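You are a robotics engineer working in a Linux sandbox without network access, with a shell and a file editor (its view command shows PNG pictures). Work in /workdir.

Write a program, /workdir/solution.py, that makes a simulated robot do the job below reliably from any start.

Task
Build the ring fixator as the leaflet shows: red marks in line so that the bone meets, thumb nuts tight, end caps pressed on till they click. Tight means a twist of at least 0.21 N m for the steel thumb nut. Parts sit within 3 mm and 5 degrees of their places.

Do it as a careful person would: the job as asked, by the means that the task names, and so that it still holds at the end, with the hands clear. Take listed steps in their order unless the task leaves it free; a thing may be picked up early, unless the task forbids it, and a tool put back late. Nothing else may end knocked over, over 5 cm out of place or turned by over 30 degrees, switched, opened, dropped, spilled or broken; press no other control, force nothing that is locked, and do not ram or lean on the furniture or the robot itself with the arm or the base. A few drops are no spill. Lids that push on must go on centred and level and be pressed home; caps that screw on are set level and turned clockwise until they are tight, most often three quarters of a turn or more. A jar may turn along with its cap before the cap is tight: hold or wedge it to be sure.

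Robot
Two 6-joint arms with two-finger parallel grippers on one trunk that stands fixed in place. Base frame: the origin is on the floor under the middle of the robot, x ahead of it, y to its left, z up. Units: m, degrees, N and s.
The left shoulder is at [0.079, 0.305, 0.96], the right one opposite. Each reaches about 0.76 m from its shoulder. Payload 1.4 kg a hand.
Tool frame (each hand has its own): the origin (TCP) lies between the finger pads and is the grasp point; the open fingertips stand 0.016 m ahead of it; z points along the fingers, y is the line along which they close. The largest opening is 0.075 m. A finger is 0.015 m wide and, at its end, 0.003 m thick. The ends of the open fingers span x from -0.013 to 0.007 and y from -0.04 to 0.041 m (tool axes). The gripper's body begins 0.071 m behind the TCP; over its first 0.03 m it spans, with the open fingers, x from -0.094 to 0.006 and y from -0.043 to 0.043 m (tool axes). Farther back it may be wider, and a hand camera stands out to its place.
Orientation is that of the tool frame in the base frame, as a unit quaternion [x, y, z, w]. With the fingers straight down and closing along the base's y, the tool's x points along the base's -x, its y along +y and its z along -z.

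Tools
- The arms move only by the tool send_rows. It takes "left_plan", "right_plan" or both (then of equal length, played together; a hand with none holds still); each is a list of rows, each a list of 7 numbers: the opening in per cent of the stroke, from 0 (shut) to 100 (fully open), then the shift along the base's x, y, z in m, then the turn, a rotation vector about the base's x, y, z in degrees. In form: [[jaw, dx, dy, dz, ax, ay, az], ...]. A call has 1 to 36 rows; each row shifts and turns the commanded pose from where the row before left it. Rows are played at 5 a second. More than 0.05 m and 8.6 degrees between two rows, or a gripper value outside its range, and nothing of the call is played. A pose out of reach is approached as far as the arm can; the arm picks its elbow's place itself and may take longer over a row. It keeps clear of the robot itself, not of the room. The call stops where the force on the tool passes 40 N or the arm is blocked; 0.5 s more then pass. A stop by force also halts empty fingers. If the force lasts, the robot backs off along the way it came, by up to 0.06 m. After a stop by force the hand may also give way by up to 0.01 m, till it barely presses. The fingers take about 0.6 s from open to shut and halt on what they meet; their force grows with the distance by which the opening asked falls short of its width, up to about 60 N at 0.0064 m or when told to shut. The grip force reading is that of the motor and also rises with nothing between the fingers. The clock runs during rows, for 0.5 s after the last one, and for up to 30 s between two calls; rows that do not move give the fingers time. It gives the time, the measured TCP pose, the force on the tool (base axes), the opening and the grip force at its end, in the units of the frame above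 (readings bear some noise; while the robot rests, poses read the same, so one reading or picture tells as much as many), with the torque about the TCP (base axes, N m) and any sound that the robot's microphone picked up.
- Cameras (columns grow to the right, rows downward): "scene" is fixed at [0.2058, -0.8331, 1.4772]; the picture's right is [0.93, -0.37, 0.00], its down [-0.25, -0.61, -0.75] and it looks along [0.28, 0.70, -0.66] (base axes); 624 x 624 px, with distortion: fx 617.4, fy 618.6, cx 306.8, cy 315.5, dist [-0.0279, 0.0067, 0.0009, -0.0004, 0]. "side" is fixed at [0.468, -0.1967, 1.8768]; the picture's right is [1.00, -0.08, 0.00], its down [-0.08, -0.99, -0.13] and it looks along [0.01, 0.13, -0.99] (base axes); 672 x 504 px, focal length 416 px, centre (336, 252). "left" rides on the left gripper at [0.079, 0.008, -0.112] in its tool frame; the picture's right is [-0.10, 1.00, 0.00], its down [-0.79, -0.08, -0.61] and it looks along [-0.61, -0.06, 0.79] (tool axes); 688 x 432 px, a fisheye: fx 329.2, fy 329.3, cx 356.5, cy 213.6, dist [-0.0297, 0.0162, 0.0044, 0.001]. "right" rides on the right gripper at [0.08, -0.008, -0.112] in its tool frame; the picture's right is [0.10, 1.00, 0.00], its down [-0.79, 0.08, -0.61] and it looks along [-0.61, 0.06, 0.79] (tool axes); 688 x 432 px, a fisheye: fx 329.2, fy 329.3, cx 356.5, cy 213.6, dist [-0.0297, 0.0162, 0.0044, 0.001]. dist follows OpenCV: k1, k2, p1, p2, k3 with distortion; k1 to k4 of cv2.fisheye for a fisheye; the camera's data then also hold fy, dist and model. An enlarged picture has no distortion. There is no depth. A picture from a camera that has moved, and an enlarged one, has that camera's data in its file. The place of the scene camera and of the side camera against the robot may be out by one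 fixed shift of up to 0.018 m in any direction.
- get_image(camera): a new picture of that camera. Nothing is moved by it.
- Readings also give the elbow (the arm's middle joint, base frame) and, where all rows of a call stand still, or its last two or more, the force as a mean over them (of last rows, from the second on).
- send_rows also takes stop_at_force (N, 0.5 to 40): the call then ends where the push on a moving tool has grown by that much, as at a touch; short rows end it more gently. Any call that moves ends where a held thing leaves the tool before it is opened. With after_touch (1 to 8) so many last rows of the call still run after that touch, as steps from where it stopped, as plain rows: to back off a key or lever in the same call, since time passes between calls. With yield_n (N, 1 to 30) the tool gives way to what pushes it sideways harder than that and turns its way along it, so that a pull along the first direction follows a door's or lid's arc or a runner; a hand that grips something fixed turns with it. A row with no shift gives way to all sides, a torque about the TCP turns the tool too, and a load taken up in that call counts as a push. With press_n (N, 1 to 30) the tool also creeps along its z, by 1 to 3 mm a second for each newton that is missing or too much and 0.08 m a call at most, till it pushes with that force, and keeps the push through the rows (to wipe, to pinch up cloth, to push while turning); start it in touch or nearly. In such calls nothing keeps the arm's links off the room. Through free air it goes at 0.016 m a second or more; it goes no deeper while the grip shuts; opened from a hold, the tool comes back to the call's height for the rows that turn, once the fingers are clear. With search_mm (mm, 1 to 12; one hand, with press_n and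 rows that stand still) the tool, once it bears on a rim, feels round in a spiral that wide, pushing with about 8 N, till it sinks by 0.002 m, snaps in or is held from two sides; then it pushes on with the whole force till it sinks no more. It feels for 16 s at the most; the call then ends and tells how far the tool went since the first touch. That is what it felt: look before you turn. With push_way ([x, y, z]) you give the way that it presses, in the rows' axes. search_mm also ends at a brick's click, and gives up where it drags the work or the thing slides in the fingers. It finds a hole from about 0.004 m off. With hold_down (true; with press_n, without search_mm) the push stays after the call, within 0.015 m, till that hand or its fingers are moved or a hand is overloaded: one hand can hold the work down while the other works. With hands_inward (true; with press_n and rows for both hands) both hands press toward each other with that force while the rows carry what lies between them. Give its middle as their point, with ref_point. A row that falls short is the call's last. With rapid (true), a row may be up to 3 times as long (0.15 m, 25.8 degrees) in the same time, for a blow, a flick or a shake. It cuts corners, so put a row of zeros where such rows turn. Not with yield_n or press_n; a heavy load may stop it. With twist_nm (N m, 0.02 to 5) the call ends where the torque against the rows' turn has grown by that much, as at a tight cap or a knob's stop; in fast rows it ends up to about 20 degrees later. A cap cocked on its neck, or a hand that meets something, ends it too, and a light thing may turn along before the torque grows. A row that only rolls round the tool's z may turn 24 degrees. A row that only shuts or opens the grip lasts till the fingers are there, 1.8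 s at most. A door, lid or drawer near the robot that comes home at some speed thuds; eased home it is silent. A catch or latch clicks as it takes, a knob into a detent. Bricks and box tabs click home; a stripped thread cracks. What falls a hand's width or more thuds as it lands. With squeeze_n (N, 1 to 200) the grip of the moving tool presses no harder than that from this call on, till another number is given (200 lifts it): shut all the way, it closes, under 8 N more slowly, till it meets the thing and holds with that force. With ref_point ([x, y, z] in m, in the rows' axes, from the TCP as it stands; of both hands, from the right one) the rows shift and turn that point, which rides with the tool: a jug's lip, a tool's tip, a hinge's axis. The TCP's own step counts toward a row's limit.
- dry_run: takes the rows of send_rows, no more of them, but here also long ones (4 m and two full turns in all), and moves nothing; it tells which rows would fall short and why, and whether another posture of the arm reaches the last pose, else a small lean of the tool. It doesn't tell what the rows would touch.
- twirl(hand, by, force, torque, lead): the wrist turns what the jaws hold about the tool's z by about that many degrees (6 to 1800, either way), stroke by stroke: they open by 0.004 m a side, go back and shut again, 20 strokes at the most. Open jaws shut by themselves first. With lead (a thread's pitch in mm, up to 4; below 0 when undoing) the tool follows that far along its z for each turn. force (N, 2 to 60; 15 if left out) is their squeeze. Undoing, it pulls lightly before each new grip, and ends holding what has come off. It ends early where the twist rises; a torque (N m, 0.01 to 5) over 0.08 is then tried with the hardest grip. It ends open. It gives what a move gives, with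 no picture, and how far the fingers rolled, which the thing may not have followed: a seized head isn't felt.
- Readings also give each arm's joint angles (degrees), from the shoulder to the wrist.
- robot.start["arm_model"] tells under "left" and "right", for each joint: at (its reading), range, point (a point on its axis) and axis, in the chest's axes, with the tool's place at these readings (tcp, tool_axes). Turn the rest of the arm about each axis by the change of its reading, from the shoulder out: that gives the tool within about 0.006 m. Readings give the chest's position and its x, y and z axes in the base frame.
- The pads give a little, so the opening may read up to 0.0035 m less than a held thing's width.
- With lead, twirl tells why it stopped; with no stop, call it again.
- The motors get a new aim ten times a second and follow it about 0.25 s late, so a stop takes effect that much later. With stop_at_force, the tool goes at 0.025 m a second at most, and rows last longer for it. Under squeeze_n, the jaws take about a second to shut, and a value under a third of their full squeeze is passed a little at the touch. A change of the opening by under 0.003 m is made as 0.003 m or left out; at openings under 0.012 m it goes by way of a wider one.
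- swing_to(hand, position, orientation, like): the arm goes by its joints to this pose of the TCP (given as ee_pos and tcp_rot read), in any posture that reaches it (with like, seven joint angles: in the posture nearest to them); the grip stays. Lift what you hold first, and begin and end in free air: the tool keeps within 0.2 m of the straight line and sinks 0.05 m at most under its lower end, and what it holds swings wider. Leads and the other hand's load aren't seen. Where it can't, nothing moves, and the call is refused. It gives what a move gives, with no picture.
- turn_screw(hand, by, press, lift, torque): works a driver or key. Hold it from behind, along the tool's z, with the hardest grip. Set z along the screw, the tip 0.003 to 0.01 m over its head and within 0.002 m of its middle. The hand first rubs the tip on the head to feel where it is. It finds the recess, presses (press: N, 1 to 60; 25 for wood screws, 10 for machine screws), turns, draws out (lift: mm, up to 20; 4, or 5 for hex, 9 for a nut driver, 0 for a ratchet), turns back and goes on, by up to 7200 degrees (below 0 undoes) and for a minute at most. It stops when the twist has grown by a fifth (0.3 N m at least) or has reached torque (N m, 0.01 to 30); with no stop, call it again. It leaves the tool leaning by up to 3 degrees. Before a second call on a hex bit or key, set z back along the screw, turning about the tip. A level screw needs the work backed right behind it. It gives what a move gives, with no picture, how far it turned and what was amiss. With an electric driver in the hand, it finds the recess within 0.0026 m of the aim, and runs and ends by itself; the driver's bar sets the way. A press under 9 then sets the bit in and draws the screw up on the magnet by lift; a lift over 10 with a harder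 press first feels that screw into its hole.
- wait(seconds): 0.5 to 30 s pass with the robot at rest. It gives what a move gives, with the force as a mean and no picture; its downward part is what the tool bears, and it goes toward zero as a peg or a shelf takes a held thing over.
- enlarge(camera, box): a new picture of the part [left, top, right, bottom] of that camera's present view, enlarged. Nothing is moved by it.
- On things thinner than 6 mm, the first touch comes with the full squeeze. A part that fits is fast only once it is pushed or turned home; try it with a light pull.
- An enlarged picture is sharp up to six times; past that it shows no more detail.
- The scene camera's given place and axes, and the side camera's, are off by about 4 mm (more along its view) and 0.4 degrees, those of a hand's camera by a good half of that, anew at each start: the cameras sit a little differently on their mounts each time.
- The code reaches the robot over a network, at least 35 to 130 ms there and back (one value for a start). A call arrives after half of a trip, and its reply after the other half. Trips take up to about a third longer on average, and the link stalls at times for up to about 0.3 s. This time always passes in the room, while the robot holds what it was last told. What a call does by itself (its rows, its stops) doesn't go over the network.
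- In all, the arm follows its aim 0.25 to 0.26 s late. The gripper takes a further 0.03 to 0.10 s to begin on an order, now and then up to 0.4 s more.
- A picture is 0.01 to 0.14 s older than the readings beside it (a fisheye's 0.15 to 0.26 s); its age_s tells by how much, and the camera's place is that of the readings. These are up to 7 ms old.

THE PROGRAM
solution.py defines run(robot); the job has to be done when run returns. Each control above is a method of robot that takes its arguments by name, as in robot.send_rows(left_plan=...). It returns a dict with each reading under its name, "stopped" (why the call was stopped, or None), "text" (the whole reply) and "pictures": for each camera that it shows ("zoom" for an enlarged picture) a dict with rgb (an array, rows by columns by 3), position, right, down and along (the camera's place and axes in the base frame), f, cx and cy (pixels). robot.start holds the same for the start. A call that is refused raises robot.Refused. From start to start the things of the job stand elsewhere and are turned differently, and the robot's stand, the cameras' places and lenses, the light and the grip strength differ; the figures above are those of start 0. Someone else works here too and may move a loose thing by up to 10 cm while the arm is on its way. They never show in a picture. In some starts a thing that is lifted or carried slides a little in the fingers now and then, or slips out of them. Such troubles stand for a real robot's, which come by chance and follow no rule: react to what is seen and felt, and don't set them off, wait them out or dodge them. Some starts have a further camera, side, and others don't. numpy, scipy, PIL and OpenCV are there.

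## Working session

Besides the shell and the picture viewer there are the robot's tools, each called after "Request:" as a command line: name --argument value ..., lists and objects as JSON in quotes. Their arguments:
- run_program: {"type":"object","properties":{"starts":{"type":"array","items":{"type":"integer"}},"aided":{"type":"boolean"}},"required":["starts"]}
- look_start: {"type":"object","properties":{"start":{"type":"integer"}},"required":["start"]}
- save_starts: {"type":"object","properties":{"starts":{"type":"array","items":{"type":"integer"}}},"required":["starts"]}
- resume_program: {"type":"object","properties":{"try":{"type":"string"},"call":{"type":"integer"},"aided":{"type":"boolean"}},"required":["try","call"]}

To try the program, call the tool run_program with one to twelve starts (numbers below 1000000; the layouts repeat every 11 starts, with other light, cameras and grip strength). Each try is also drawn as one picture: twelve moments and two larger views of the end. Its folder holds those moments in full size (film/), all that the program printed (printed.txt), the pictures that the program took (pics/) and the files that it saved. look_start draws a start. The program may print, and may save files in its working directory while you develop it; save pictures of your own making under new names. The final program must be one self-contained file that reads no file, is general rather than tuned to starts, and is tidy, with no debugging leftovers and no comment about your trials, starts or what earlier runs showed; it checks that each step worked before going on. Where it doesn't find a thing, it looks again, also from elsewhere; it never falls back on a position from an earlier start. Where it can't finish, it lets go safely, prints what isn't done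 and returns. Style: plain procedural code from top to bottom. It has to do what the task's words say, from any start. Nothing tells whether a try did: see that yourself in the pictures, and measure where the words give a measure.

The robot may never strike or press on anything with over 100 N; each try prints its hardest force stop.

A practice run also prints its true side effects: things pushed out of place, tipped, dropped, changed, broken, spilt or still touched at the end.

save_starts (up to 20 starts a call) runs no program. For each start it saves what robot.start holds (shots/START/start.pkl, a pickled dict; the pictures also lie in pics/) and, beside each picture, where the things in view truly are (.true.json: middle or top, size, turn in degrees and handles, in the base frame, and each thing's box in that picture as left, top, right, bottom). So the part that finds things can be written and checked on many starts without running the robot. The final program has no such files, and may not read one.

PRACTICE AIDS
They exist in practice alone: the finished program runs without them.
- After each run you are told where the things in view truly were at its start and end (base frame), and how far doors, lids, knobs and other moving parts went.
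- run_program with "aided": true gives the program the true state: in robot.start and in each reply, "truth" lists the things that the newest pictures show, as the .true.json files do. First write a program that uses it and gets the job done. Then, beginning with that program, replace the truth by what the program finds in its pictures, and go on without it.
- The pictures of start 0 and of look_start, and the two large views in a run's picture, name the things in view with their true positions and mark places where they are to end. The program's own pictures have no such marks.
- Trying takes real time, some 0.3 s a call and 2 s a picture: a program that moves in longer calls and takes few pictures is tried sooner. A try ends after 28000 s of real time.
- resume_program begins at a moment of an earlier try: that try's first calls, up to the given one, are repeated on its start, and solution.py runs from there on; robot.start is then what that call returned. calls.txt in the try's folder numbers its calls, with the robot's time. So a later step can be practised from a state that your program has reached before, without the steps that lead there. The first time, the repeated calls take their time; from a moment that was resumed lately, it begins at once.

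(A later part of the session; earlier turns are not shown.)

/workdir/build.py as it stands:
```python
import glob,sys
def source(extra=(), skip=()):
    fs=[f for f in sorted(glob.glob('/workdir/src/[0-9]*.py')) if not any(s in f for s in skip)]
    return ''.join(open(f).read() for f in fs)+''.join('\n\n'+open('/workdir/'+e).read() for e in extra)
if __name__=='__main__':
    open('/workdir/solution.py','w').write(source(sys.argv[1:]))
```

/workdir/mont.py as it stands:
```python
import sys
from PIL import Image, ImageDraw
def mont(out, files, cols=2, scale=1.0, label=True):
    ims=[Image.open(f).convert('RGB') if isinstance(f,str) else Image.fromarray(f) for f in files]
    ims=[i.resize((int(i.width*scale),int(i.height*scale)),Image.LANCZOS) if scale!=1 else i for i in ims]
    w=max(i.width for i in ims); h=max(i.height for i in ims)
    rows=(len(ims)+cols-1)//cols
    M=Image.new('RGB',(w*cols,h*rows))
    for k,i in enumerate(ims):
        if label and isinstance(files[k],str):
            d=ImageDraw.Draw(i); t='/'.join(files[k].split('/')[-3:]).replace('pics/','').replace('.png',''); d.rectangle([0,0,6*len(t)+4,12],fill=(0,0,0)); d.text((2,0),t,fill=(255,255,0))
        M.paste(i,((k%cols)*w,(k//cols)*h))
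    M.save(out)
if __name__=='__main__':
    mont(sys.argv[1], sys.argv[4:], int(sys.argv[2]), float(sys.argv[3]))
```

Request:
run_program --starts '[55,56,57,58,59,60,61,62,63,64,65]'

```text
start 55: the program ran to its end; ended at 1894 s after 1103 calls; force stops 0; side effects: none; picture: runs/028_start55/film.png
truly, at the start (base frame, m): fixator base middle [0.533, -0.1, 0.826], turned -90.0 degrees; blue fixator ring middle [0.548, 0.1, 0.788], turned -35.0 degrees; gold fixator ring middle [0.484, -0.293, 0.786], turned -177.0 degrees; long spacer middle [0.448, 0.313, 0.775], turned -118.0 degrees; short spacer middle [0.473, 0.361, 0.768], turned -118.0 degrees; steel collar middle [0.488, -0.435, 0.752], turned -102.0 degrees; long spacer middle [0.496, 0.287, 0.775], turned -118.0 degrees; short spacer middle [0.522, 0.335, 0.768], turned -118.0 degrees; steel collar middle [0.542, -0.446, 0.752], turned -102.0 degrees; long spacer middle [0.545, 0.261, 0.775], turned -118.0 degrees; short spacer middle [0.57, 0.31, 0.768], turned -118.0 degrees; steel collar middle [0.596, -0.457, 0.752], turned -102.0 degrees; steel thumb nut middle [0.478, -0.484, 0.755], turned -102.0 degrees; end cap middle [0.468, -0.533, 0.756], turned -102.0 degrees; steel thumb nut middle [0.532, -0.495, 0.755], turned -102.0 degrees; end cap middle [0.522, -0.544, 0.756], turned -102.0 degrees
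truly, at the end (base frame, m): fixator base middle [0.533, -0.1, 0.826], turned -90.0 degrees; blue fixator ring middle [0.533, -0.101, 0.816], turned -91.0 degrees; gold fixator ring middle [0.534, -0.1, 0.875], turned -90.0 degrees; long spacer middle [0.503, -0.152, 0.841], turned -112.0 degrees; short spacer middle [0.502, -0.152, 0.788], turned -126.0 degrees; steel collar middle [0.593, -0.1, 0.879], turned 1.0 degrees; long spacer middle [0.593, -0.1, 0.841], turned -106.0 degrees; short spacer middle [0.503, -0.048, 0.788], turned -98.0 degrees; steel collar middle [0.503, -0.048, 0.879], turned 18.0 degrees; long spacer middle [0.503, -0.048, 0.841], turned -93.0 degrees; short spacer middle [0.593, -0.101, 0.788], turned -117.0 degrees; steel collar middle [0.503, -0.152, 0.879], turned -66.0 degrees; steel thumb nut middle [0.593, -0.1, 0.891], turned -8.0 degrees; end cap middle [0.593, -0.1, 0.911], turned 15.0 degrees; steel thumb nut middle [0.503, -0.152, 0.891], turned -66.0 degrees; end cap middle [0.503, -0.048, 0.911], turned -17.0 degrees
The fixator is built.
calls 1103 clock 1893.5

start 56: the program ran to its end; ended at 2816 s after 1518 calls; force stops 0; side effects: none; picture: runs/028_start56/film.png
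truly, at the start (base frame, m): fixator base middle [0.433, 0.2, 0.826], turned -90.0 degrees; blue fixator ring middle [0.449, 0.4, 0.788], turned -35.0 degrees; gold fixator ring middle [0.555, -0.011, 0.786], turned -161.0 degrees; long spacer middle [0.472, 0.578, 0.775], turned -94.0 degrees; short spacer middle [0.476, 0.632, 0.768], turned -94.0 degrees; steel collar middle [0.281, -0.145, 0.752], turned -89.0 degrees; long spacer middle [0.527, 0.574, 0.775], turned -94.0 degrees; short spacer middle [0.531, 0.628, 0.768], turned -94.0 degrees; steel collar middle [0.336, -0.144, 0.752], turned -89.0 degrees; long spacer middle [0.582, 0.57, 0.775], turned -94.0 degrees; short spacer middle [0.586, 0.624, 0.768], turned -94.0 degrees; steel collar middle [0.391, -0.143, 0.752], turned -89.0 degrees; steel thumb nut middle [0.282, -0.195, 0.755], turned -89.0 degrees; end cap middle [0.283, -0.245, 0.756], turned -89.0 degrees; steel thumb nut middle [0.337, -0.194, 0.755], turned -89.0 degrees; end cap middle [0.337, -0.244, 0.756], turned -89.0 degrees
truly, at the end (base frame, m): fixator base middle [0.433, 0.2, 0.826], turned -90.0 degrees; blue fixator ring middle [0.433, 0.2, 0.816], turned -90.0 degrees; gold fixator ring middle [0.433, 0.199, 0.875], turned -90.0 degrees; long spacer middle [0.494, 0.2, 0.841], turned -161.0 degrees; short spacer middle [0.493, 0.2, 0.788], turned -151.0 degrees; steel collar middle [0.403, 0.148, 0.879], turned -82.0 degrees; long spacer middle [0.403, 0.252, 0.841], turned -134.0 degrees; short spacer middle [0.403, 0.252, 0.788], turned 180.0 degrees; steel collar middle [0.403, 0.251, 0.879], turned -72.0 degrees; long spacer middle [0.403, 0.147, 0.841], turned -178.0 degrees; short spacer middle [0.403, 0.148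, 0.788], turned 137.0 degrees; steel collar middle [0.493, 0.199, 0.879], turned -20.0 degrees; steel thumb nut middle [0.403, 0.148, 0.891], turned 6.0 degrees; end cap middle [0.403, 0.148, 0.911], turned -97.0 degrees; steel thumb nut middle [0.403, 0.252, 0.891], turned 12.0 degrees; end cap middle [0.493, 0.199, 0.911], turned -18.0 degrees
Trying again: the short spacer is not where it was.
Trying again: the thumb nut does not go on.
Trying again: the thumb nut does not go on.
Trying again: the thumb nut does not go on.
Trying again: the fingers did not close on the thumb nut.
Trying again: the fingers did not close on the thumb nut.
Trying again: the end cap does not go on.
Trying again: the end cap is not where it was.
Trying again: the left arm was stopped (out of reach).
The fixator is built.
calls 1518 clock 2815.6

start 57: the program ran to its end; ended at 817 s after 525 calls; force stops 0; side effects: none; picture: runs/028_start57/film.png
truly, at the start (base frame, m): fixator base middle [0.578, -0.054, 0.826], turned -90.0 degrees; blue fixator ring middle [0.62, 0.159, 0.788], turned -11.0 degrees; gold fixator ring middle [0.487, -0.275, 0.786], turned -178.0 degrees; long spacer middle [0.495, 0.304, 0.775], turned -56.0 degrees; short spacer middle [0.464, 0.35, 0.768], turned -56.0 degrees; steel collar middle [0.509, -0.398, 0.752], turned -95.0 degrees; long spacer middle [0.541, 0.335, 0.775], turned -56.0 degrees; short spacer middle [0.51, 0.38, 0.768], turned -56.0 degrees; steel collar middle [0.564, -0.402, 0.752], turned -95.0 degrees; long spacer middle [0.586, 0.366, 0.775], turned -56.0 degrees; short spacer middle [0.556, 0.411, 0.768], turned -56.0 degrees; steel collar middle [0.619, -0.407, 0.752], turned -95.0 degrees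; steel thumb nut middle [0.505, -0.448, 0.755], turned -95.0 degrees; end cap middle [0.501, -0.498, 0.756], turned -95.0 degrees; steel thumb nut middle [0.56, -0.452, 0.755], turned -95.0 degrees; end cap middle [0.556, -0.502, 0.756], turned -95.0 degrees
truly, at the end (base frame, m): fixator base middle [0.578, -0.054, 0.826], turned -90.0 degrees; blue fixator ring middle [0.578, -0.053, 0.816], turned -89.0 degrees; gold fixator ring middle [0.578, -0.054, 0.875], turned -90.0 degrees; long spacer middle [0.639, -0.054, 0.841], turned -56.0 degrees; short spacer middle [0.549, -0.106, 0.788], turned -154.0 degrees; steel collar middle [0.547, -0.002, 0.879], turned 19.0 degrees; long spacer middle [0.548, -0.002, 0.841], turned -22.0 degrees; short spacer middle [0.548, -0.003, 0.788], turned -6.0 degrees; steel collar middle [0.638, -0.054, 0.879], turned -58.0 degrees; long spacer middle [0.549, -0.106, 0.841], turned -40.0 degrees; short spacer middle [0.638, -0.053, 0.788], turned -80.0 degrees; steel collar middle [0.548, -0.106, 0.879], turned -16.0 degrees; steel thumb nut middle [0.505, -0.448, 0.755], turned -95.0 degrees; end cap middle [0.501, -0.498, 0.756], turned -95.0 degrees; steel thumb nut middle [0.638, -0.053, 0.896], turned -23.0 degrees; end cap middle [0.556, -0.502, 0.756], turned -95.0 degrees
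Trying again: the thumb nut is not where it was.
Trying again: the thumb nut is not where it was.
Trying again: the thumb nut is not where it was.
Trying again: the thumb nut is not where it was.
Trying again: the thumb nut is not where it was.
Stopped: the thumb nut does not go home. Not done: thumb nut, thumb nut, thumb nut, end cap, end cap, end cap.
calls 525 clock 817.0

start 58: the program ran to its end; ended at 2099 s after 1269 calls; force stops 0; side effects: none; picture: runs/028_start58/film.png
truly, at the start (base frame, m): fixator base middle [0.533, 0.0, 0.826], turned -90.0 degrees; blue fixator ring middle [0.601, 0.207, 0.788], turned -17.0 degrees; gold fixator ring middle [0.578, -0.231, 0.786], turned -172.0 degrees; long spacer middle [0.418, 0.349, 0.775], turned -75.0 degrees; short spacer middle [0.404, 0.402, 0.768], turned -75.0 degrees; steel collar middle [0.463, -0.381, 0.752], turned -84.0 degrees; long spacer middle [0.471, 0.363, 0.775], turned -75.0 degrees; short spacer middle [0.457, 0.416, 0.768], turned -75.0 degrees; steel collar middle [0.518, -0.375, 0.752], turned -84.0 degrees; long spacer middle [0.524, 0.378, 0.775], turned -75.0 degrees; short spacer middle [0.51, 0.431, 0.768], turned -75.0 degrees; steel collar middle [0.573, -0.37, 0.752], turned -84.0 degrees; steel thumb nut middle [0.468, -0.43, 0.755], turned -84.0 degrees; end cap middle [0.473, -0.48, 0.756], turned -84.0 degrees; steel thumb nut middle [0.523, -0.425, 0.755], turned -84.0 degrees; end cap middle [0.528, -0.475, 0.756], turned -84.0 degrees
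truly, at the end (base frame, m): fixator base middle [0.533, 0.0, 0.826], turned -90.0 degrees; blue fixator ring middle [0.533, 0.0, 0.816], turned -90.0 degrees; gold fixator ring middle [0.533, 0.0, 0.875], turned -90.0 degrees; long spacer middle [0.503, -0.053, 0.841], turned -60.0 degrees; short spacer middle [0.503, 0.052, 0.788], turned 170.0 degrees; steel collar middle [0.593, 0.0, 0.879], turned 27.0 degrees; long spacer middle [0.503, 0.052, 0.841], turned -71.0 degrees; short spacer middle [0.503, -0.052, 0.788], turned -67.0 degrees; steel collar middle [0.503, 0.052, 0.879], turned 36.0 degrees; long spacer middle [0.593, -0.001, 0.841], turned -86.0 degrees; short spacer middle [0.592, 0.0, 0.788], turned -103.0 degrees; steel collar middle [0.503, -0.052, 0.879], turned 7.0 degrees; steel thumb nut middle [0.503, -0.052, 0.891], turned -43.0 degrees; end cap middle [0.593, 0.0, 0.911], turned 10.0 degrees; steel thumb nut middle [0.503, 0.052, 0.891], turned 8.0 degrees; end cap middle [0.503, 0.052, 0.911], turned 45.0 degrees
Trying again: the long spacer is not where it was.
Trying again: the long spacer is not where it was.
Trying again: the right arm was stopped (stopped in row 3 (right hand): the held thing left the tool; the commanded pose is now the measured one).
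The fixator is built.
calls 1269 clock 2098.8

start 59: the program ran to its end; ended at 829 s after 477 calls; force stops 0; side effects: none; picture: runs/028_start59/film.png
truly, at the start (base frame, m): fixator base middle [0.533, 0.0, 0.826], turned -90.0 degrees; blue fixator ring middle [0.657, 0.206, 0.788], turned -5.0 degrees; gold fixator ring middle [0.652, -0.21, 0.786], turned -166.0 degrees; long spacer middle [0.37, 0.297, 0.775], turned -111.0 degrees; short spacer middle [0.389, 0.348, 0.768], turned -111.0 degrees; steel collar middle [0.405, -0.37, 0.752], turned -86.0 degrees; long spacer middle [0.421, 0.277, 0.775], turned -111.0 degrees; short spacer middle [0.441, 0.328, 0.768], turned -111.0 degrees; steel collar middle [0.459, -0.367, 0.752], turned -86.0 degrees; long spacer middle [0.473, 0.257, 0.775], turned -111.0 degrees; short spacer middle [0.492, 0.309, 0.768], turned -111.0 degrees; steel collar middle [0.514, -0.363, 0.752], turned -86.0 degrees; steel thumb nut middle [0.408, -0.42, 0.755], turned -86.0 degrees; end cap middle [0.411, -0.47, 0.756], turned -86.0 degrees; steel thumb nut middle [0.463, -0.416, 0.755], turned -86.0 degrees; end cap middle [0.466, -0.466, 0.756], turned -86.0 degrees
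truly, at the end (base frame, m): fixator base middle [0.533, 0.0, 0.826], turned -90.0 degrees; blue fixator ring middle [0.534, 0.0, 0.816], turned -90.0 degrees; gold fixator ring middle [0.533, 0.0, 0.875], turned -91.0 degrees; long spacer middle [0.502, -0.052, 0.841], turned -77.0 degrees; short spacer middle [0.503, 0.052, 0.788], turned 147.0 degrees; steel collar middle [0.502, -0.052, 0.879], turned 18.0 degrees; long spacer middle [0.503, 0.052, 0.841], turned -65.0 degrees; short spacer middle [0.502, -0.052, 0.788], turned -83.0 degrees; steel collar middle [0.593, 0.0, 0.879], turned 1.0 degrees; long spacer middle [0.593, 0.0, 0.841], turned -79.0 degrees; short spacer middle [0.593, 0.0, 0.788], turned -69.0 degrees; steel collar middle [0.502, 0.052, 0.879], turned 26.0 degrees; steel thumb nut middle [0.408, -0.42, 0.755], turned -86.0 degrees; end cap middle [0.411, -0.47, 0.756], turned -86.0 degrees; steel thumb nut middle [0.593, 0.0, 0.897], turned 23.0 degrees; end cap middle [0.466, -0.466, 0.756], turned -86.0 degrees
Trying again: the thumb nut is not where it was.
Trying again: the thumb nut is not where it was.
Trying again: the thumb nut is not where it was.
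Trying again: the thumb nut is not where it was.
Trying again: the thumb nut is not where it was.
Stopped: the thumb nut does not go home. Not done: thumb nut, thumb nut, thumb nut, end cap, end cap, end cap.
calls 477 clock 829.3

start 60: the program ran to its end; ended at 1872 s after 888 calls; force stops 0; side effects: none; picture: runs/028_start60/film.png
truly, at the start (base frame, m): fixator base middle [0.55, -0.004, 0.826], turned -88.0 degrees; blue fixator ring middle [0.548, 0.2, 0.788], turned -35.0 degrees; gold fixator ring middle [0.508, -0.207, 0.786], turned -160.0 degrees; long spacer middle [0.485, 0.394, 0.775], turned -105.0 degrees; short spacer middle [0.5, 0.447, 0.768], turned -105.0 degrees; steel collar middle [0.451, -0.356, 0.752], turned -93.0 degrees; long spacer middle [0.538, 0.379, 0.775], turned -105.0 degrees; short spacer middle [0.553, 0.432, 0.768], turned -105.0 degrees; steel collar middle [0.506, -0.359, 0.752], turned -93.0 degrees; long spacer middle [0.591, 0.365, 0.775], turned -105.0 degrees; short spacer middle [0.606, 0.418, 0.768], turned -105.0 degrees; steel collar middle [0.561, -0.361, 0.752], turned -93.0 degrees; steel thumb nut middle [0.449, -0.406, 0.755], turned -93.0 degrees; end cap middle [0.447, -0.456, 0.756], turned -93.0 degrees; steel thumb nut middle [0.504, -0.409, 0.755], turned -93.0 degrees; end cap middle [0.502, -0.459, 0.756], turned -93.0 degrees
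truly, at the end (base frame, m): fixator base middle [0.55, -0.003, 0.826], turned -88.0 degrees; blue fixator ring middle [0.551, -0.004, 0.816], turned -87.0 degrees; gold fixator ring middle [0.55, -0.003, 0.875], turned -88.0 degrees; long spacer middle [0.518, 0.047, 0.841], turned 177.0 degrees; short spacer middle [0.611, -0.001, 0.788], turned -122.0 degrees; steel collar middle [0.573, -0.037, 0.756], turned -37.0 degrees; long spacer middle [0.522, -0.057, 0.841], turned -82.0 degrees; short spacer middle [0.518, 0.048, 0.788], turned -91.0 degrees; steel collar middle [0.589, 0.011, 0.76], turned -122.0 degrees; long spacer middle [0.611, -0.001, 0.841], turned -65.0 degrees; short spacer middle [0.522, -0.056, 0.788], turned -101.0 degrees; steel collar middle [0.588, -0.003, 0.76], turned 14.0 degrees; steel thumb nut middle [0.449, -0.406, 0.755], turned -93.0 degrees; end cap middle [0.447, -0.456, 0.756], turned -93.0 degrees; steel thumb nut middle [0.504, -0.409, 0.755], turned -93.0 degrees; end cap middle [0.502, -0.459, 0.756], turned -93.0 degrees
Trying again: the long spacer is not where it was.
Stopped: no collar is to be found that can be brought to its place. Not done: collar, collar, collar, thumb nut, thumb nut, thumb nut, end cap, end cap, end cap.
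calls 888 clock 1871.8

start 61: the program ran to its end; ended at 1664 s after 1004 calls; force stops 0; side effects: none; picture: runs/028_start61/film.png
truly, at the start (base frame, m): fixator base middle [0.483, 0.25, 0.826], turned -90.0 degrees; blue fixator ring middle [0.504, 0.447, 0.788], turned -9.0 degrees; gold fixator ring middle [0.525, 0.068, 0.786], turned -176.0 degrees; long spacer middle [0.512, 0.584, 0.775], turned -81.0 degrees; short spacer middle [0.503, 0.638, 0.768], turned -81.0 degrees; steel collar middle [0.414, -0.101, 0.752], turned -122.0 degrees; long spacer middle [0.566, 0.593, 0.775], turned -81.0 degrees; short spacer middle [0.557, 0.647, 0.768], turned -81.0 degrees; steel collar middle [0.461, -0.13, 0.752], turned -122.0 degrees; long spacer middle [0.621, 0.602, 0.775], turned -81.0 degrees; short spacer middle [0.612, 0.656, 0.768], turned -81.0 degrees; steel collar middle [0.508, -0.159, 0.752], turned -122.0 degrees; steel thumb nut middle [0.388, -0.143, 0.755], turned -122.0 degrees; end cap middle [0.361, -0.185, 0.756], turned -122.0 degrees; steel thumb nut middle [0.435, -0.172, 0.755], turned -122.0 degrees; end cap middle [0.408, -0.215, 0.756], turned -122.0 degrees
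truly, at the end (base frame, m): fixator base middle [0.483, 0.25, 0.826], turned -90.0 degrees; blue fixator ring middle [0.483, 0.249, 0.816], turned -90.0 degrees; gold fixator ring middle [0.484, 0.249, 0.875], turned -90.0 degrees; long spacer middle [0.543, 0.249, 0.841], turned -72.0 degrees; short spacer middle [0.542, 0.249, 0.788], turned -107.0 degrees; steel collar middle [0.543, 0.25, 0.879], turned -51.0 degrees; long spacer middle [0.454, 0.302, 0.841], turned -76.0 degrees; short spacer middle [0.452, 0.302, 0.788], turned -59.0 degrees; steel collar middle [0.453, 0.302, 0.879], turned -36.0 degrees; long spacer middle [0.453, 0.198, 0.841], turned -168.0 degrees; short spacer middle [0.453, 0.198, 0.788], turned -160.0 degrees; steel collar middle [0.452, 0.198, 0.879], turned -116.0 degrees; steel thumb nut middle [0.543, 0.249, 0.891], turned -88.0 degrees; end cap middle [0.543, 0.249, 0.911], turned -76.0 degrees; steel thumb nut middle [0.453, 0.302, 0.891], turned -146.0 degrees; end cap middle [0.453, 0.302, 0.911], turned -116.0 degrees
The fixator is built.
calls 1004 clock 1664.1

start 62: the program ran to its end; ended at 1749 s after 1034 calls; force stops 0; side effects: none; picture: runs/028_start62/film.png
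truly, at the start (base frame, m): fixator base middle [0.483, -0.05, 0.826], turned -90.0 degrees; blue fixator ring middle [0.531, 0.146, 0.788], turned -6.0 degrees; gold fixator ring middle [0.464, -0.254, 0.786], turned -178.0 degrees; long spacer middle [0.471, 0.331, 0.775], turned -98.0 degrees; short spacer middle [0.478, 0.386, 0.768], turned -98.0 degrees; steel collar middle [0.501, -0.403, 0.752], turned -81.0 degrees; long spacer middle [0.525, 0.324, 0.775], turned -98.0 degrees; short spacer middle [0.533, 0.378, 0.768], turned -98.0 degrees; steel collar middle [0.555, -0.394, 0.752], turned -81.0 degrees; long spacer middle [0.58, 0.316, 0.775], turned -98.0 degrees; short spacer middle [0.587, 0.371, 0.768], turned -98.0 degrees; steel collar middle [0.61, -0.386, 0.752], turned -81.0 degrees; steel thumb nut middle [0.509, -0.452, 0.755], turned -81.0 degrees; end cap middle [0.517, -0.502, 0.756], turned -81.0 degrees; steel thumb nut middle [0.563, -0.444, 0.755], turned -81.0 degrees; end cap middle [0.571, -0.493, 0.756], turned -81.0 degrees
truly, at the end (base frame, m): fixator base middle [0.483, -0.05, 0.826], turned -90.0 degrees; blue fixator ring middle [0.483, -0.05, 0.816], turned -90.0 degrees; gold fixator ring middle [0.483, -0.049, 0.875], turned -90.0 degrees; long spacer middle [0.453, 0.001, 0.841], turned 146.0 degrees; short spacer middle [0.543, -0.05, 0.788], turned -92.0 degrees; steel collar middle [0.453, 0.001, 0.879], turned 54.0 degrees; long spacer middle [0.453, -0.103, 0.841], turned -79.0 degrees; short spacer middle [0.453, 0.002, 0.788], turned -154.0 degrees; steel collar middle [0.542, -0.05, 0.879], turned 2.0 degrees; long spacer middle [0.543, -0.051, 0.841], turned -57.0 degrees; short spacer middle [0.453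, -0.102, 0.788], turned -94.0 degrees; steel collar middle [0.453, -0.102, 0.879], turned 27.0 degrees; steel thumb nut middle [0.453, -0.102, 0.891], turned 34.0 degrees; end cap middle [0.543, -0.05, 0.911], turned 18.0 degrees; steel thumb nut middle [0.453, 0.002, 0.891], turned 18.0 degrees; end cap middle [0.453, -0.102, 0.911], turned 53.0 degrees
Trying again: the long spacer is not where it was.
Trying again: the end cap is not where it was.
The fixator is built.
calls 1034 clock 1748.8

start 63: the program ran to its end; ended at 1960 s after 1136 calls; force stops 0; side effects: none; picture: runs/028_start63/film.png
truly, at the start (base frame, m): fixator base middle [0.533, 0.1, 0.826], turned -90.0 degrees; blue fixator ring middle [0.548, 0.3, 0.788], turned -35.0 degrees; gold fixator ring middle [0.593, -0.094, 0.786], turned -165.0 degrees; long spacer middle [0.507, 0.459, 0.775], turned -94.0 degrees; short spacer middle [0.511, 0.513, 0.768], turned -94.0 degrees; steel collar middle [0.463, -0.239, 0.752], turned -111.0 degrees; long spacer middle [0.562, 0.454, 0.775], turned -94.0 degrees; short spacer middle [0.566, 0.509, 0.768], turned -94.0 degrees; steel collar middle [0.514, -0.259, 0.752], turned -111.0 degrees; long spacer middle [0.617, 0.45, 0.775], turned -94.0 degrees; short spacer middle [0.621, 0.505, 0.768], turned -94.0 degrees; steel collar middle [0.566, -0.279, 0.752], turned -111.0 degrees; steel thumb nut middle [0.445, -0.286, 0.755], turned -111.0 degrees; end cap middle [0.427, -0.333, 0.756], turned -111.0 degrees; steel thumb nut middle [0.496, -0.306, 0.755], turned -111.0 degrees; end cap middle [0.478, -0.352, 0.756], turned -111.0 degrees
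truly, at the end (base frame, m): fixator base middle [0.533, 0.1, 0.826], turned -90.0 degrees; blue fixator ring middle [0.533, 0.1, 0.816], turned -90.0 degrees; gold fixator ring middle [0.534, 0.099, 0.875], turned -90.0 degrees; long spacer middle [0.593, 0.1, 0.841], turned -70.0 degrees; short spacer middle [0.502, 0.048, 0.788], turned -85.0 degrees; steel collar middle [0.593, 0.1, 0.879], turned -119.0 degrees; long spacer middle [0.503, 0.152, 0.841], turned -101.0 degrees; short spacer middle [0.502, 0.152, 0.788], turned -100.0 degrees; steel collar middle [0.503, 0.152, 0.879], turned -5.0 degrees; long spacer middle [0.503, 0.048, 0.841], turned -139.0 degrees; short spacer middle [0.593, 0.099, 0.788], turned -84.0 degrees; steel collar middle [0.503, 0.048, 0.879], turned -13.0 degrees; steel thumb nut middle [0.503, 0.048, 0.891], turned -40.0 degrees; end cap middle [0.503, 0.048, 0.911], turned 5.0 degrees; steel thumb nut middle [0.503, 0.152, 0.891], turned -34.0 degrees; end cap middle [0.503, 0.152, 0.911], turned -1.0 degrees
Trying again: the thumb nut is not where it was.
The fixator is built.
calls 1136 clock 1959.6

start 64: the program ran to its end; ended at 904 s after 560 calls; force stops 0; side effects: none; picture: runs/028_start64/film.png
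truly, at the start (base frame, m): fixator base middle [0.533, 0.0, 0.826], turned -90.0 degrees; blue fixator ring middle [0.548, 0.2, 0.788], turned -35.0 degrees; gold fixator ring middle [0.529, -0.235, 0.786], turned -165.0 degrees; long spacer middle [0.46, 0.368, 0.775], turned -93.0 degrees; short spacer middle [0.463, 0.423, 0.768], turned -93.0 degrees; steel collar middle [0.498, -0.377, 0.752], turned -83.0 degrees; long spacer middle [0.514, 0.365, 0.775], turned -93.0 degrees; short spacer middle [0.517, 0.42, 0.768], turned -93.0 degrees; steel collar middle [0.552, -0.371, 0.752], turned -83.0 degrees; long spacer middle [0.569, 0.362, 0.775], turned -93.0 degrees; short spacer middle [0.572, 0.417, 0.768], turned -93.0 degrees; steel collar middle [0.607, -0.364, 0.752], turned -83.0 degrees; steel thumb nut middle [0.503, -0.427, 0.755], turned -83.0 degrees; end cap middle [0.509, -0.477, 0.756], turned -83.0 degrees; steel thumb nut middle [0.558, -0.42, 0.755], turned -83.0 degrees; end cap middle [0.564, -0.47, 0.756], turned -83.0 degrees
truly, at the end (base frame, m): fixator base middle [0.533, 0.0, 0.826], turned -90.0 degrees; blue fixator ring middle [0.533, 0.0, 0.816], turned -90.0 degrees; gold fixator ring middle [0.533, 0.0, 0.875], turned -90.0 degrees; long spacer middle [0.503, 0.052, 0.841], turned -61.0 degrees; short spacer middle [0.503, 0.052, 0.788], turned -78.0 degrees; steel collar middle [0.593, 0.0, 0.879], turned 27.0 degrees; long spacer middle [0.503, -0.052, 0.841], turned -103.0 degrees; short spacer middle [0.593, 0.0, 0.788], turned -67.0 degrees; steel collar middle [0.503, 0.052, 0.879], turned 33.0 degrees; long spacer middle [0.593, -0.001, 0.841], turned -56.0 degrees; short spacer middle [0.503, -0.052, 0.788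], turned -85.0 degrees; steel collar middle [0.503, -0.052, 0.879], turned 6.0 degrees; steel thumb nut middle [0.593, 0.0, 0.896], turned 30.0 degrees; end cap middle [0.509, -0.477, 0.756], turned -83.0 degrees; steel thumb nut middle [0.558, -0.42, 0.755], turned -83.0 degrees; end cap middle [0.564, -0.47, 0.756], turned -83.0 degrees
Trying again: the part has slipped out of the fingers.
Trying again: the thumb nut is not where it was.
Trying again: the thumb nut is not where it was.
Trying again: the thumb nut is not where it was.
Trying again: the thumb nut is not where it was.
Trying again: the thumb nut is not where it was.
Stopped: the thumb nut does not go home. Not done: thumb nut, thumb nut, thumb nut, end cap, end cap, end cap.
calls 560 clock 904.4

start 65: the program ran to its end; ended at 2062 s after 1160 calls; force stops 0; side effects: none; picture: runs/028_start65/film.png
truly, at the start (base frame, m): fixator base middle [0.533, 0.2, 0.826], turned -90.0 degrees; blue fixator ring middle [0.446, 0.397, 0.788], turned -70.0 degrees; gold fixator ring middle [0.522, 0.011, 0.786], turned -169.0 degrees; long spacer middle [0.424, 0.578, 0.775], turned -85.0 degrees; short spacer middle [0.419, 0.633, 0.768], turned -85.0 degrees; steel collar middle [0.46, -0.152, 0.752], turned -83.0 degrees; long spacer middle [0.479, 0.583, 0.775], turned -85.0 degrees; short spacer middle [0.474, 0.638, 0.768], turned -85.0 degrees; steel collar middle [0.515, -0.145, 0.752], turned -83.0 degrees; long spacer middle [0.533, 0.588, 0.775], turned -85.0 degrees; short spacer middle [0.529, 0.642, 0.768], turned -85.0 degrees; steel collar middle [0.569, -0.138, 0.752], turned -83.0 degrees; steel thumb nut middle [0.466, -0.201, 0.755], turned -83.0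 degrees; end cap middle [0.472, -0.251, 0.756], turned -83.0 degrees; steel thumb nut middle [0.521, -0.194, 0.755], turned -83.0 degrees; end cap middle [0.527, -0.244, 0.756], turned -83.0 degrees
truly, at the end (base frame, m): fixator base middle [0.533, 0.2, 0.826], turned -90.0 degrees; blue fixator ring middle [0.533, 0.2, 0.816], turned -90.0 degrees; gold fixator ring middle [0.533, 0.2, 0.875], turned -90.0 degrees; long spacer middle [0.504, 0.252, 0.841], turned -180.0 degrees; short spacer middle [0.503, 0.148, 0.788], turned 175.0 degrees; steel collar middle [0.593, 0.199, 0.879], turned -45.0 degrees; long spacer middle [0.503, 0.148, 0.841], turned -107.0 degrees; short spacer middle [0.503, 0.252, 0.788], turned -150.0 degrees; steel collar middle [0.504, 0.252, 0.879], turned 3.0 degrees; long spacer middle [0.594, 0.199, 0.841], turned -84.0 degrees; short spacer middle [0.594, 0.199, 0.788], turned -125.0 degrees; steel collar middle [0.503, 0.148, 0.879], turned -15.0 degrees; steel thumb nut middle [0.593, 0.2, 0.891], turned -108.0 degrees; end cap middle [0.593, 0.2, 0.911], turned -88.0 degrees; steel thumb nut middle [0.503, 0.252, 0.891], turned -119.0 degrees; end cap middle [0.503, 0.148, 0.911], turned 23.0 degrees
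Trying again: the fingers did not close on the thumb nut.
While freeing the hands, the left arm was stopped (out of reach).
The fixator is built.
calls 1160 clock 2061.9
```

```bash
cd /workdir; cat tr.py; cat d.py; cat show.py; tail -32 runs/028_start57/trace.txt | cut -c1-220
```

```text
import pickle,sys
run=sys.argv[1]; name=sys.argv[2]; a,b=int(sys.argv[3]),int(sys.argv[4]); last=set()
for n,nm,kw,r in pickle.load(open(run+'/log.pkl','rb')):
    if a<=n<=b:
        for t in r.get('truth',[]):
            k=(t['name'],tuple(t['centre']),t['tilt'],t['yaw'])
            if name in t['name'] and k not in last: last.add(k); print(n,nm,k,t['foot_top_z'],t['size'])
import build as B_,pickle,json,glob,time,os
exec(compile(B_.source(),'all.py','exec')); open('/workdir/all.py','w').write(B_.source())
from mont import mont
from PIL import Image
np.set_printoptions(precision=4, suppress=True, linewidth=200)
def load(f): return pickle.load(open(f,'rb'))
class Fake: pass
KIND={'short spacer':'short spacer','long spacer':'long spacer','blue fixator ring':'blue ring','gold fixator ring':'gold ring','steel collar':'collar','steel thumb nut':'thumb nut','end cap':'end cap'}
def truth_things(tr):
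    out=[]; base=None
    for t in tr:
        c=np.array(t['centre'])
        if t['name']=='fixator base': base=upright([c[0],c[1],t['foot_top_z'][0]],(t['yaw']+90)*DEG); continue
        if t['name'] not in KIND: continue
        k=KIND[t['name']]; z=t['foot_top_z'][0]+PARTS[k]['hang']
        out.append(dict(kind=k,pose=upright([c[0],c[1],z],(t['yaw']+90)*DEG),placed=False,rod=None))
    for k in ('thumb nut','end cap'):
        L=[t for t in out if t['kind']==k]; C=[t for t in out if t['kind']=='collar']
        if len(L)==2 and len(C)==3: out.append(dict(kind=k,pose=shifted(L[1]['pose'],C[2]['pose'][:3,3]-C[1]['pose'][:3,3]),placed=False,rod=None))
    return base,out
def truth_job(s):
    r=Fake(); r.start=load('shots/%d/start.pkl'%s); job=new_job(r); best=[]
    for f in glob.glob('shots/%d/pics/*.true.json'%s):
        t=json.load(open(f))['things']
        if len(t)>len(best): best=t
    job['base'],job['things']=truth_things(best); job['table']=0.74
    job['stands']=[t['pose'].copy() for t in job['things'] if 'ring' in t['kind']]
    return job
def lp(f):
    pic,job,extra=load(f)
    if 'png' in pic: pic['rgb']=cv2.imdecode(pic['png'],-1); pic['covered']=cv2.imdecode(pic['cov'],-1)
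    pic['soft']=cv2.GaussianBlur(np.sqrt(pic['rgb'].astype(np.float32)/255+0.02),(0,0),0.8)
    return pic,job,extra
def draw(pic,T,edges,im=None,col=(255,0,255),k=1):
    im=cv2.resize(pic['rgb'],None,fx=k,fy=k,interpolation=cv2.INTER_CUBIC) if im is None else im
    X,uv,n=image_edges(pic,inv(pic['pose'])@T,edges)
    for u,v in uv: cv2.circle(im,(int(round(((u+.5)*k-.5)*16)),int(round(((v+.5)*k-.5)*16))),14,col,-1,cv2.LINE_AA,4)
    return im
def outline(pic,im=None):
    im=pic['rgb'].copy() if im is None else im
    cv2.drawContours(im,cv2.findContours(pic['covered'],cv2.RETR_LIST,cv2.CHAIN_APPROX_NONE)[0],-1,(0,255,255),1); return im
def grid(ims,cols,f='tmp/m.png',scale=1):
    h=max(i.shape[0] for i in ims); w=max(i.shape[1] for i in ims); rows=-(-len(ims)//cols)
    o=np.zeros((rows*h,cols*w,3),np.uint8)
    for k,i in enumerate(ims): o[k//cols*h:k//cols*h+i.shape[0],k%cols*w:k%cols*w+i.shape[1]]=i
    if scale!=1: o=cv2.resize(o,None,fx=scale,fy=scale,interpolation=cv2.INTER_AREA)
    Image.fromarray(o).save(f)
def unsoft(v): return np.uint8(np.clip(v**2-0.02,0,1)*255)
class Replay:
    """Plays a try's replies back, whatever is asked."""
    Refused=KeyError
    def __init__(s,run):
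        s.run=run; s.log=load(run+'/log.pkl'); s.i=0
        s.files=sorted(f for f in glob.glob(run+'/pics/*.png') if not os.path.basename(f).startswith('000')); s.k=0
        s.start=load(run+'/start.pkl') if os.path.exists(run+'/start.pkl') else None
    def pic(s,f):
        p={k:(np.array(v) if isinstance(v,list) else v) for k,v in json.load(open(f[:-4]+'.json')).items()}
        p['rgb']=np.array(Image.open(f).convert('RGB')); return p
    def __getattr__(s,name):
        def call(**kw):
            n,nm,k,r=s.log[s.i]; s.i+=1
            assert nm==name,(n,nm,name)
            r=dict(r)
            if name in('get_image','enlarge'):
                f=s.files[s.k]; s.k+=1; r['pictures']={os.path.basename(f)[4:-4]:s.pic(f)}
            return r
        return call
from d import *
import sys
ims=[]
for f in sys.argv[3:]:
    pic,job,ex=lp(f); im=pic['rgb'].copy()
    for u,v in ex.get('uv',[]): cv2.circle(im,(int(round(u*16)),int(round(v*16))),14,(255,0,255),-1,cv2.LINE_AA,4)
    cv2.putText(im,f[5:-4]+' %.2f'%ex.get('share',0),(4,16),0,0.6,(255,255,0),2,cv2.LINE_AA); ims.append(im)
grid(ims,int(sys.argv[1]),scale=float(sys.argv[2]))
[484 757s] >> recover
[484 757s] >> empty_hands
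[486 760s]  frame 0.76 [-0.7  0.6 -0.1]
[487 760s]  height 0.86 5.6 colour 1.00
[487 760s]  swing right [ 50.  25. -13.]
[491 766s] !! Unseen in locate: the thumb nut is not where it was
[491 766s]  locate 0.41 [0. 0. 0.] colour 0.92
[491 766s] >> recover
[491 766s] >> empty_hands
[493 769s]  frame 0.77 [ 0.2 -0.2  1.5]
[494 769s]  height 0.82 3.8 colour 1.00
[494 769s]  swing right [ 50.  25. -13.]
[498 776s]  locate 0.62 [-0.7 -1.5  0.1] colour 0.92
[503 783s]   twists [0.07]
[507 789s]   twists [0.04]
[511 795s]   twists [0.05]
[514 800s] !! Unseen in locate: the thumb nut is not where it was
[514 800s]  locate 0.58 [0. 0. 0.] colour 0.92
[514 800s] >> recover
[514 800s] >> empty_hands
[516 802s]  frame 0.76 [-0.8  0.6 -0. ]
[517 802s]  height 0.9 5.4 colour 1.00
[517 802s]  swing right [ 50.  25. -13.]
[520 809s]  unsettled [0.8 0.6 0.7] [-0.16  1.08 -1.46  0.7  -0.03  0.13]
[521 809s] !! Unseen in locate: the thumb nut is not where it was
[521 809s]  locate 0.38 [0. 0. 0.] colour 1.00
[521 809s] >> recover
[521 809s] >> empty_hands
[523 811s]  frame 0.76 [-0.2  0.   0.3]
[524 811s]  height 0.9 5.1 colour 1.00
[524 811s] !! Unfinished in install: the thumb nut does not go home
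[524 811s] >> empty_hands
```

```bash
cd /workdir && grep -h -A1 "locate\b.*\|!!" runs/028_start59/trace.txt | tail -22 | cut -c1-200; ls runs/028_start57/p_05* runs/028_start59/p_04[4-7]* | tr '\n' ' '
```

```text
[436 692s] !! Unseen in locate: the thumb nut is not where it was
[436 692s]  locate 0.41 [0. 0. 0.] colour 0.83
[436 692s] >> recover
--
[445 722s] !! Unseen in locate: the thumb nut is not where it was
[445 722s]  locate 0.19 [0. 0. 0.] colour 1.00
[445 722s] >> recover
--
[454 751s] !! Unseen in locate: the thumb nut is not where it was
[454 751s]  locate 0.31 [0. 0. 0.] colour 1.00
[454 751s] >> recover
--
[463 781s] !! Unseen in locate: the thumb nut is not where it was
[463 781s]  locate 0.24 [0. 0. 0.] colour 1.00
[463 781s] >> recover
--
[472 810s] !! Unseen in locate: the thumb nut is not where it was
[472 810s]  locate 0.27 [0. 0. 0.] colour 1.00
[472 810s] >> recover
--
[476 823s] !! Unfinished in install: the thumb nut does not go home
[476 823s] >> empty_hands
runs/028_start57/p_0514_locate.pkl runs/028_start57/p_0516_frame.pkl runs/028_start57/p_0517_height.pkl runs/028_start57/p_0521_locate.pkl runs/028_start57/p_0523_frame.pkl runs/028_start57/p_0524_height.pkl runs/028_start59/p_0440_height.pkl runs/028_start59/p_0445_locate.pkl runs/028_start59/p_0448_frame.pkl runs/028_start59/p_0449_height.pkl runs/028_start59/p_0454_locate.pkl runs/028_start59/p_0457_frame.pkl runs/028_start59/p_0458_height.pkl runs/028_start59/p_0463_locate.pkl runs/028_start59/p_0466_frame.pkl runs/028_start59/p_0467_height.pkl runs/028_start59/p_0472_locate.pkl runs/028_start59/p_0475_frame.pkl runs/028_start59/p_0476_height.pkl 
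```

```bash
cd /workdir && ls runs/028_start64/p_05*locate* | tail -3; python3 show.py 3 0.7 runs/028_start57/p_0514_locate.pkl runs/028_start57/p_0521_locate.pkl runs/028_start59/p_0436_locate.pkl runs/028_start59/p_0445_locate.pkl $(ls runs/028_start64/p_05*locate* | tail -2)
```

```text
runs/028_start64/p_0533_locate.pkl
runs/028_start64/p_0549_locate.pkl
runs/028_start64/p_0556_locate.pkl
```

View /workdir/tmp/m.png

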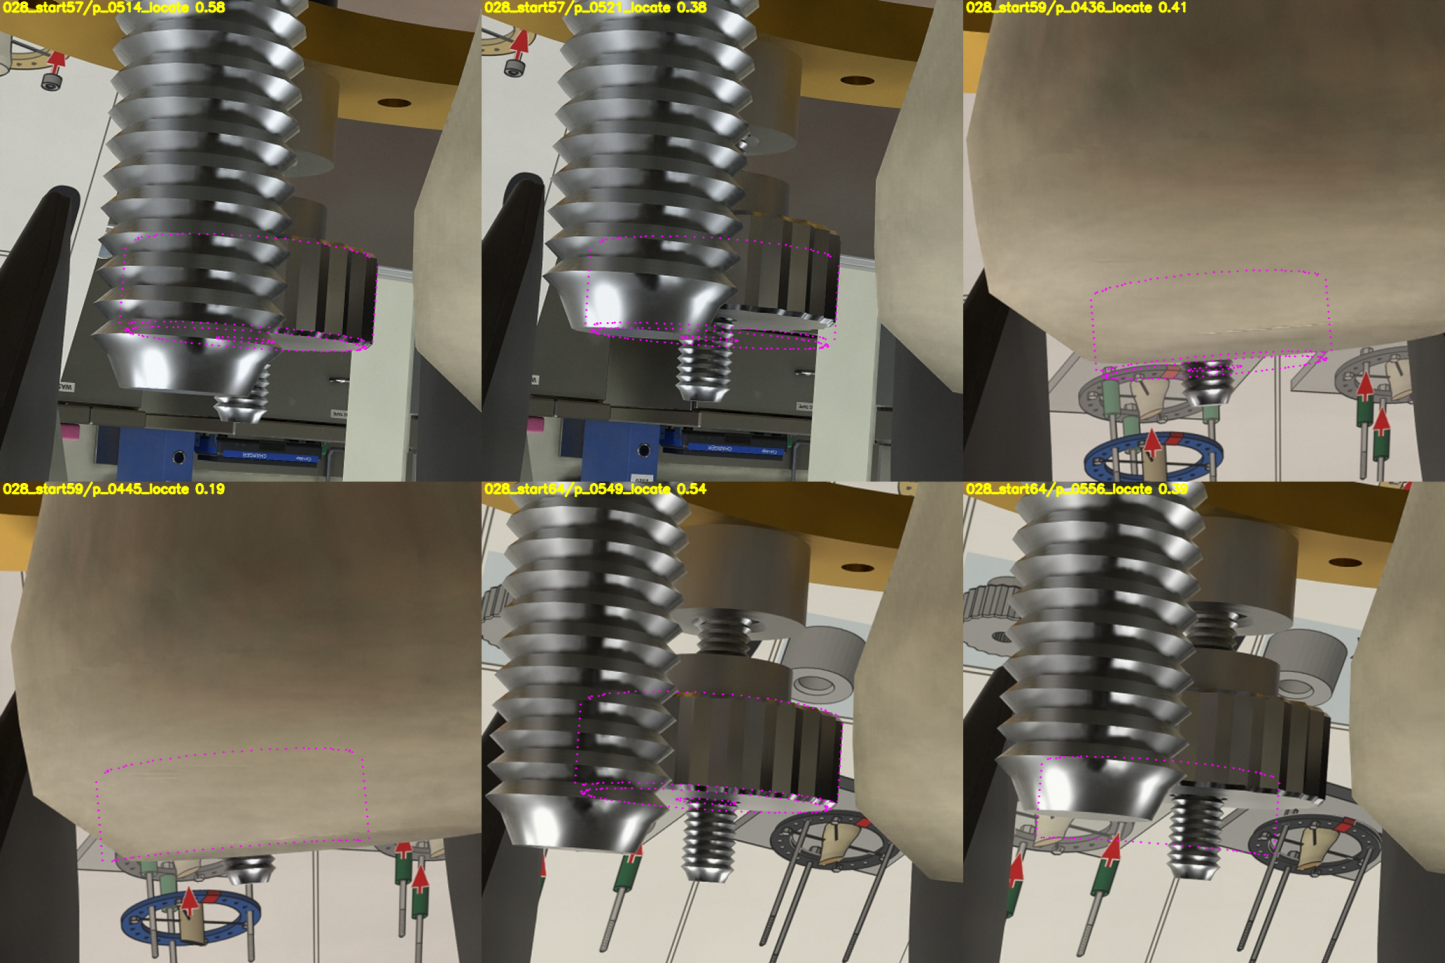

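```bash
cd /workdir && awk '/checkpoint collar0/{f=1} f' runs/028_start60/trace.txt | grep -v "spot \[" | head -70 | cut -c1-200
```

```text
[358 598s] checkpoint collar0
[358 598s] pick collar right [ 0.4882 -0.373   0.7504] tilt/pick/place/drop/cost [ 40. -81.  27.   2.  -1.]
[360 604s]  locate 0.93 [-0.1 -0.3  0.8] colour 1.00
[364 613s]  unsettled [-1.  -0.1 -1.6] [ 0.11  0.35 -0.1  -0.19  0.01 -0.09]
[365 613s]  locate 1.0 [ 0.4  1.  -0.1] colour 1.00
[369 620s]  picked F [-0.2  0.2 -0.8] Tq [ 0.   -0.01  0.01] op 14.7
[371 625s]  hold 0.98 [-0.8  1.9  0.7] mm [-1.3 -0.1  0. ] deg op 14.7
[374 631s]  unsettled [13.5  6.4 16.8] [ 0.07  1.2  -1.5   2.5   0.2   0.24]
[375 631s]  frame 0.8 [ 0.1 -0.6  0.5]
[378 638s]  unsettled [13.   7.1 15.8] [-0.03  1.2  -1.5   2.5  -0.09 -0.06]
[379 638s]  frame 0.78 [ 0.1 -0.6  0.7]
[382 644s]  unsettled [12.8  6.9 16.3] [ 0.    1.2  -1.5   2.5  -0.22  0.01]
[383 644s]  frame 0.81 [ 0.1 -0.7  0.4]
[383 644s]  lined up [ -2.7  14.9 -12.1] mm [2.3 0.4 0. ] deg
[384 646s]  hole True circles 0 [-18.3  -8.9 -26.4]
[385 647s]  slid [-17.8  -8.7 -38.3] of 36.0 F [2.  1.  2.2] Tq [0.06 0.02 0.03] op 14.7
[387 650s] HEARD: thud
[390 653s]  frame 0.76 [-0.7  0.   0.4]
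[391 653s]  height 0.41 None colour 0.92
[393 656s]  frame 0.8 [-0.4 -0.7  0.2]
[394 656s]  height 0.12 None colour 1.00
[396 659s]  frame 0.8 [-0.3 -0.1  0.4]
[397 659s]  height 0.3 None colour 1.00
[399 663s]  frame 0.87 [-0.9 -1.  -0.3]
[400 663s]  height 0.27 None colour 1.00
[402 667s]  frame 0.84 [-0.8  0.3  0.5]
[403 667s]  height 0.33 None colour 1.00
[403 667s] >> look_again
[520 998s] surveyed False [('collar', [0.433, -0.37, 0.75]), ('end cap', [0.482, -0.473, 0.75]), ('thumb nut', [0.54, -0.426, 0.75]), ('thumb nut', [0.485, -0.423, 0.75]), ('collar', [0.543, -0.377, 0
[520 998s] pick collar right [ 0.433  -0.3698  0.7504] tilt/pick/place/drop/cost [ 40. -81.  27.   2.  -1.]
[523 1006s]  locate 0.96 [0.3 0.  0.9] colour 1.00
[527 1015s]  unsettled [-1.2  0.5 -0.6] [ 0.08  0.42 -0.46  0.26 -0.07  0.17]
[528 1015s]  locate 0.99 [-0.   0.6  0.1] colour 1.00
[532 1022s]  picked F [0.4 0.1 0.4] Tq [ 0.03 -0.02  0.03] op 15.4
[534 1027s]  hold 1.0 [-0.7  1.7  1.1] mm [-0.5 -0.3  0. ] deg op 15.4
[537 1033s]  unsettled [8.3 4.3 4.4] [-0.04  1.2  -1.5   2.5  -0.12  0.05]
[538 1033s]  frame 0.7 [-1.2 -1.   0.4]
[541 1040s]  unsettled [7.5 3.6 5.4] [-0.06  1.2  -1.5   2.5   0.01  0.11]
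[542 1040s]  frame 0.73 [-0.4 -0.7 -0.2]
[545 1046s]  unsettled [8.9 4.8 5.2] [ 0.06  1.2  -1.5   2.46  0.12  0.27]
[546 1046s]  frame 0.67 [-0.5 -0.4  0.1]
[546 1046s]  lined up [-2.1 10.5 -1.6] mm [ 1.8  0.3 -0. ] deg
[551 1061s]  hole False circles 4 [-8.  -4.4 -2.6]
[553 1062s]  hold 0.96 [ 0.1 -0.7  0.7] mm [-9.5 -1.4  0. ] deg op 14.7
[556 1069s]  unsettled [47.3 27.  27.7] [ 0.17  1.2  -1.5   2.5  -1.02  0.23]
[557 1069s]  frame 0.68 [-1.4  0.8  0.7]
[560 1076s]  unsettled [46.5 27.  26.3] [ 0.6   1.2  -1.5   2.5  -1.18  0.56]
[561 1076s]  frame 0.66 [-1.4  2.4  0.3]
[564 1082s]  unsettled [46.3 27.7 24.4] [ 0.6   1.2  -1.5   2.5  -1.5   0.48]
[565 1082s]  frame 0.69 [-1.7  2.4 -0.2]
[565 1082s]  lined up [-12.2  52.9 -20. ] mm [ 1.8  0.6 -0.4] deg
[566 1084s]  hole True circles 0 [-47.4 -30.6 -30.5]
[567 1086s]  slid [-50.4 -31.8 -41.6] of 36.0 F [ 1.  -0.8  0.5] Tq [ 0.03 -0.01 -0.02] op 14.7
[569 1088s] HEARD: thud
[572 1091s]  frame 0.77 [-0.6  0.2  0. ]
[573 1091s]  height 0.45 None colour 1.00
[575 1094s]  frame 0.8 [-0.2 -0.5  0.1]
[576 1094s]  height 0.19 None colour 0.67
[578 1097s]  frame 0.8 [-0.3  0.1  0.3]
[579 1097s]  height 0.35 None colour 1.00
[581 1101s]  frame 0.86 [-0.7 -1.1  0.1]
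[582 1101s]  height 0.31 None colour 1.00
[584 1106s]  frame 0.81 [-0.5  0.3  0.6]
[585 1106s]  height 0.33 None colour 0.67
[585 1106s] >> look_again
[702 1431s] surveyed False [('end cap', [0.482, -0.473, 0.75]), ('thumb nut', [0.54, -0.426, 0.75]), ('collar', [0.543, -0.377, 0.75]), ('end cap', [0.426, -0.47, 0.75]), ('end cap', [0.537, -0.477, 0
[702 1431s] pick collar right [ 0.543  -0.3766  0.7504] tilt/pick/place/drop/cost [ 40. -78.  27.   2.  -1.]
[705 1440s]  locate 0.94 [0.1 0.5 0.7] colour 1.00
[709 1449s]  unsettled [-1.5  0.5  0.9] [-0.01  0.33 -0.11 -0.16 -0.31  0.39]
[710 1449s]  locate 0.99 [-0.1 -0.4  0.2] colour 1.00
```

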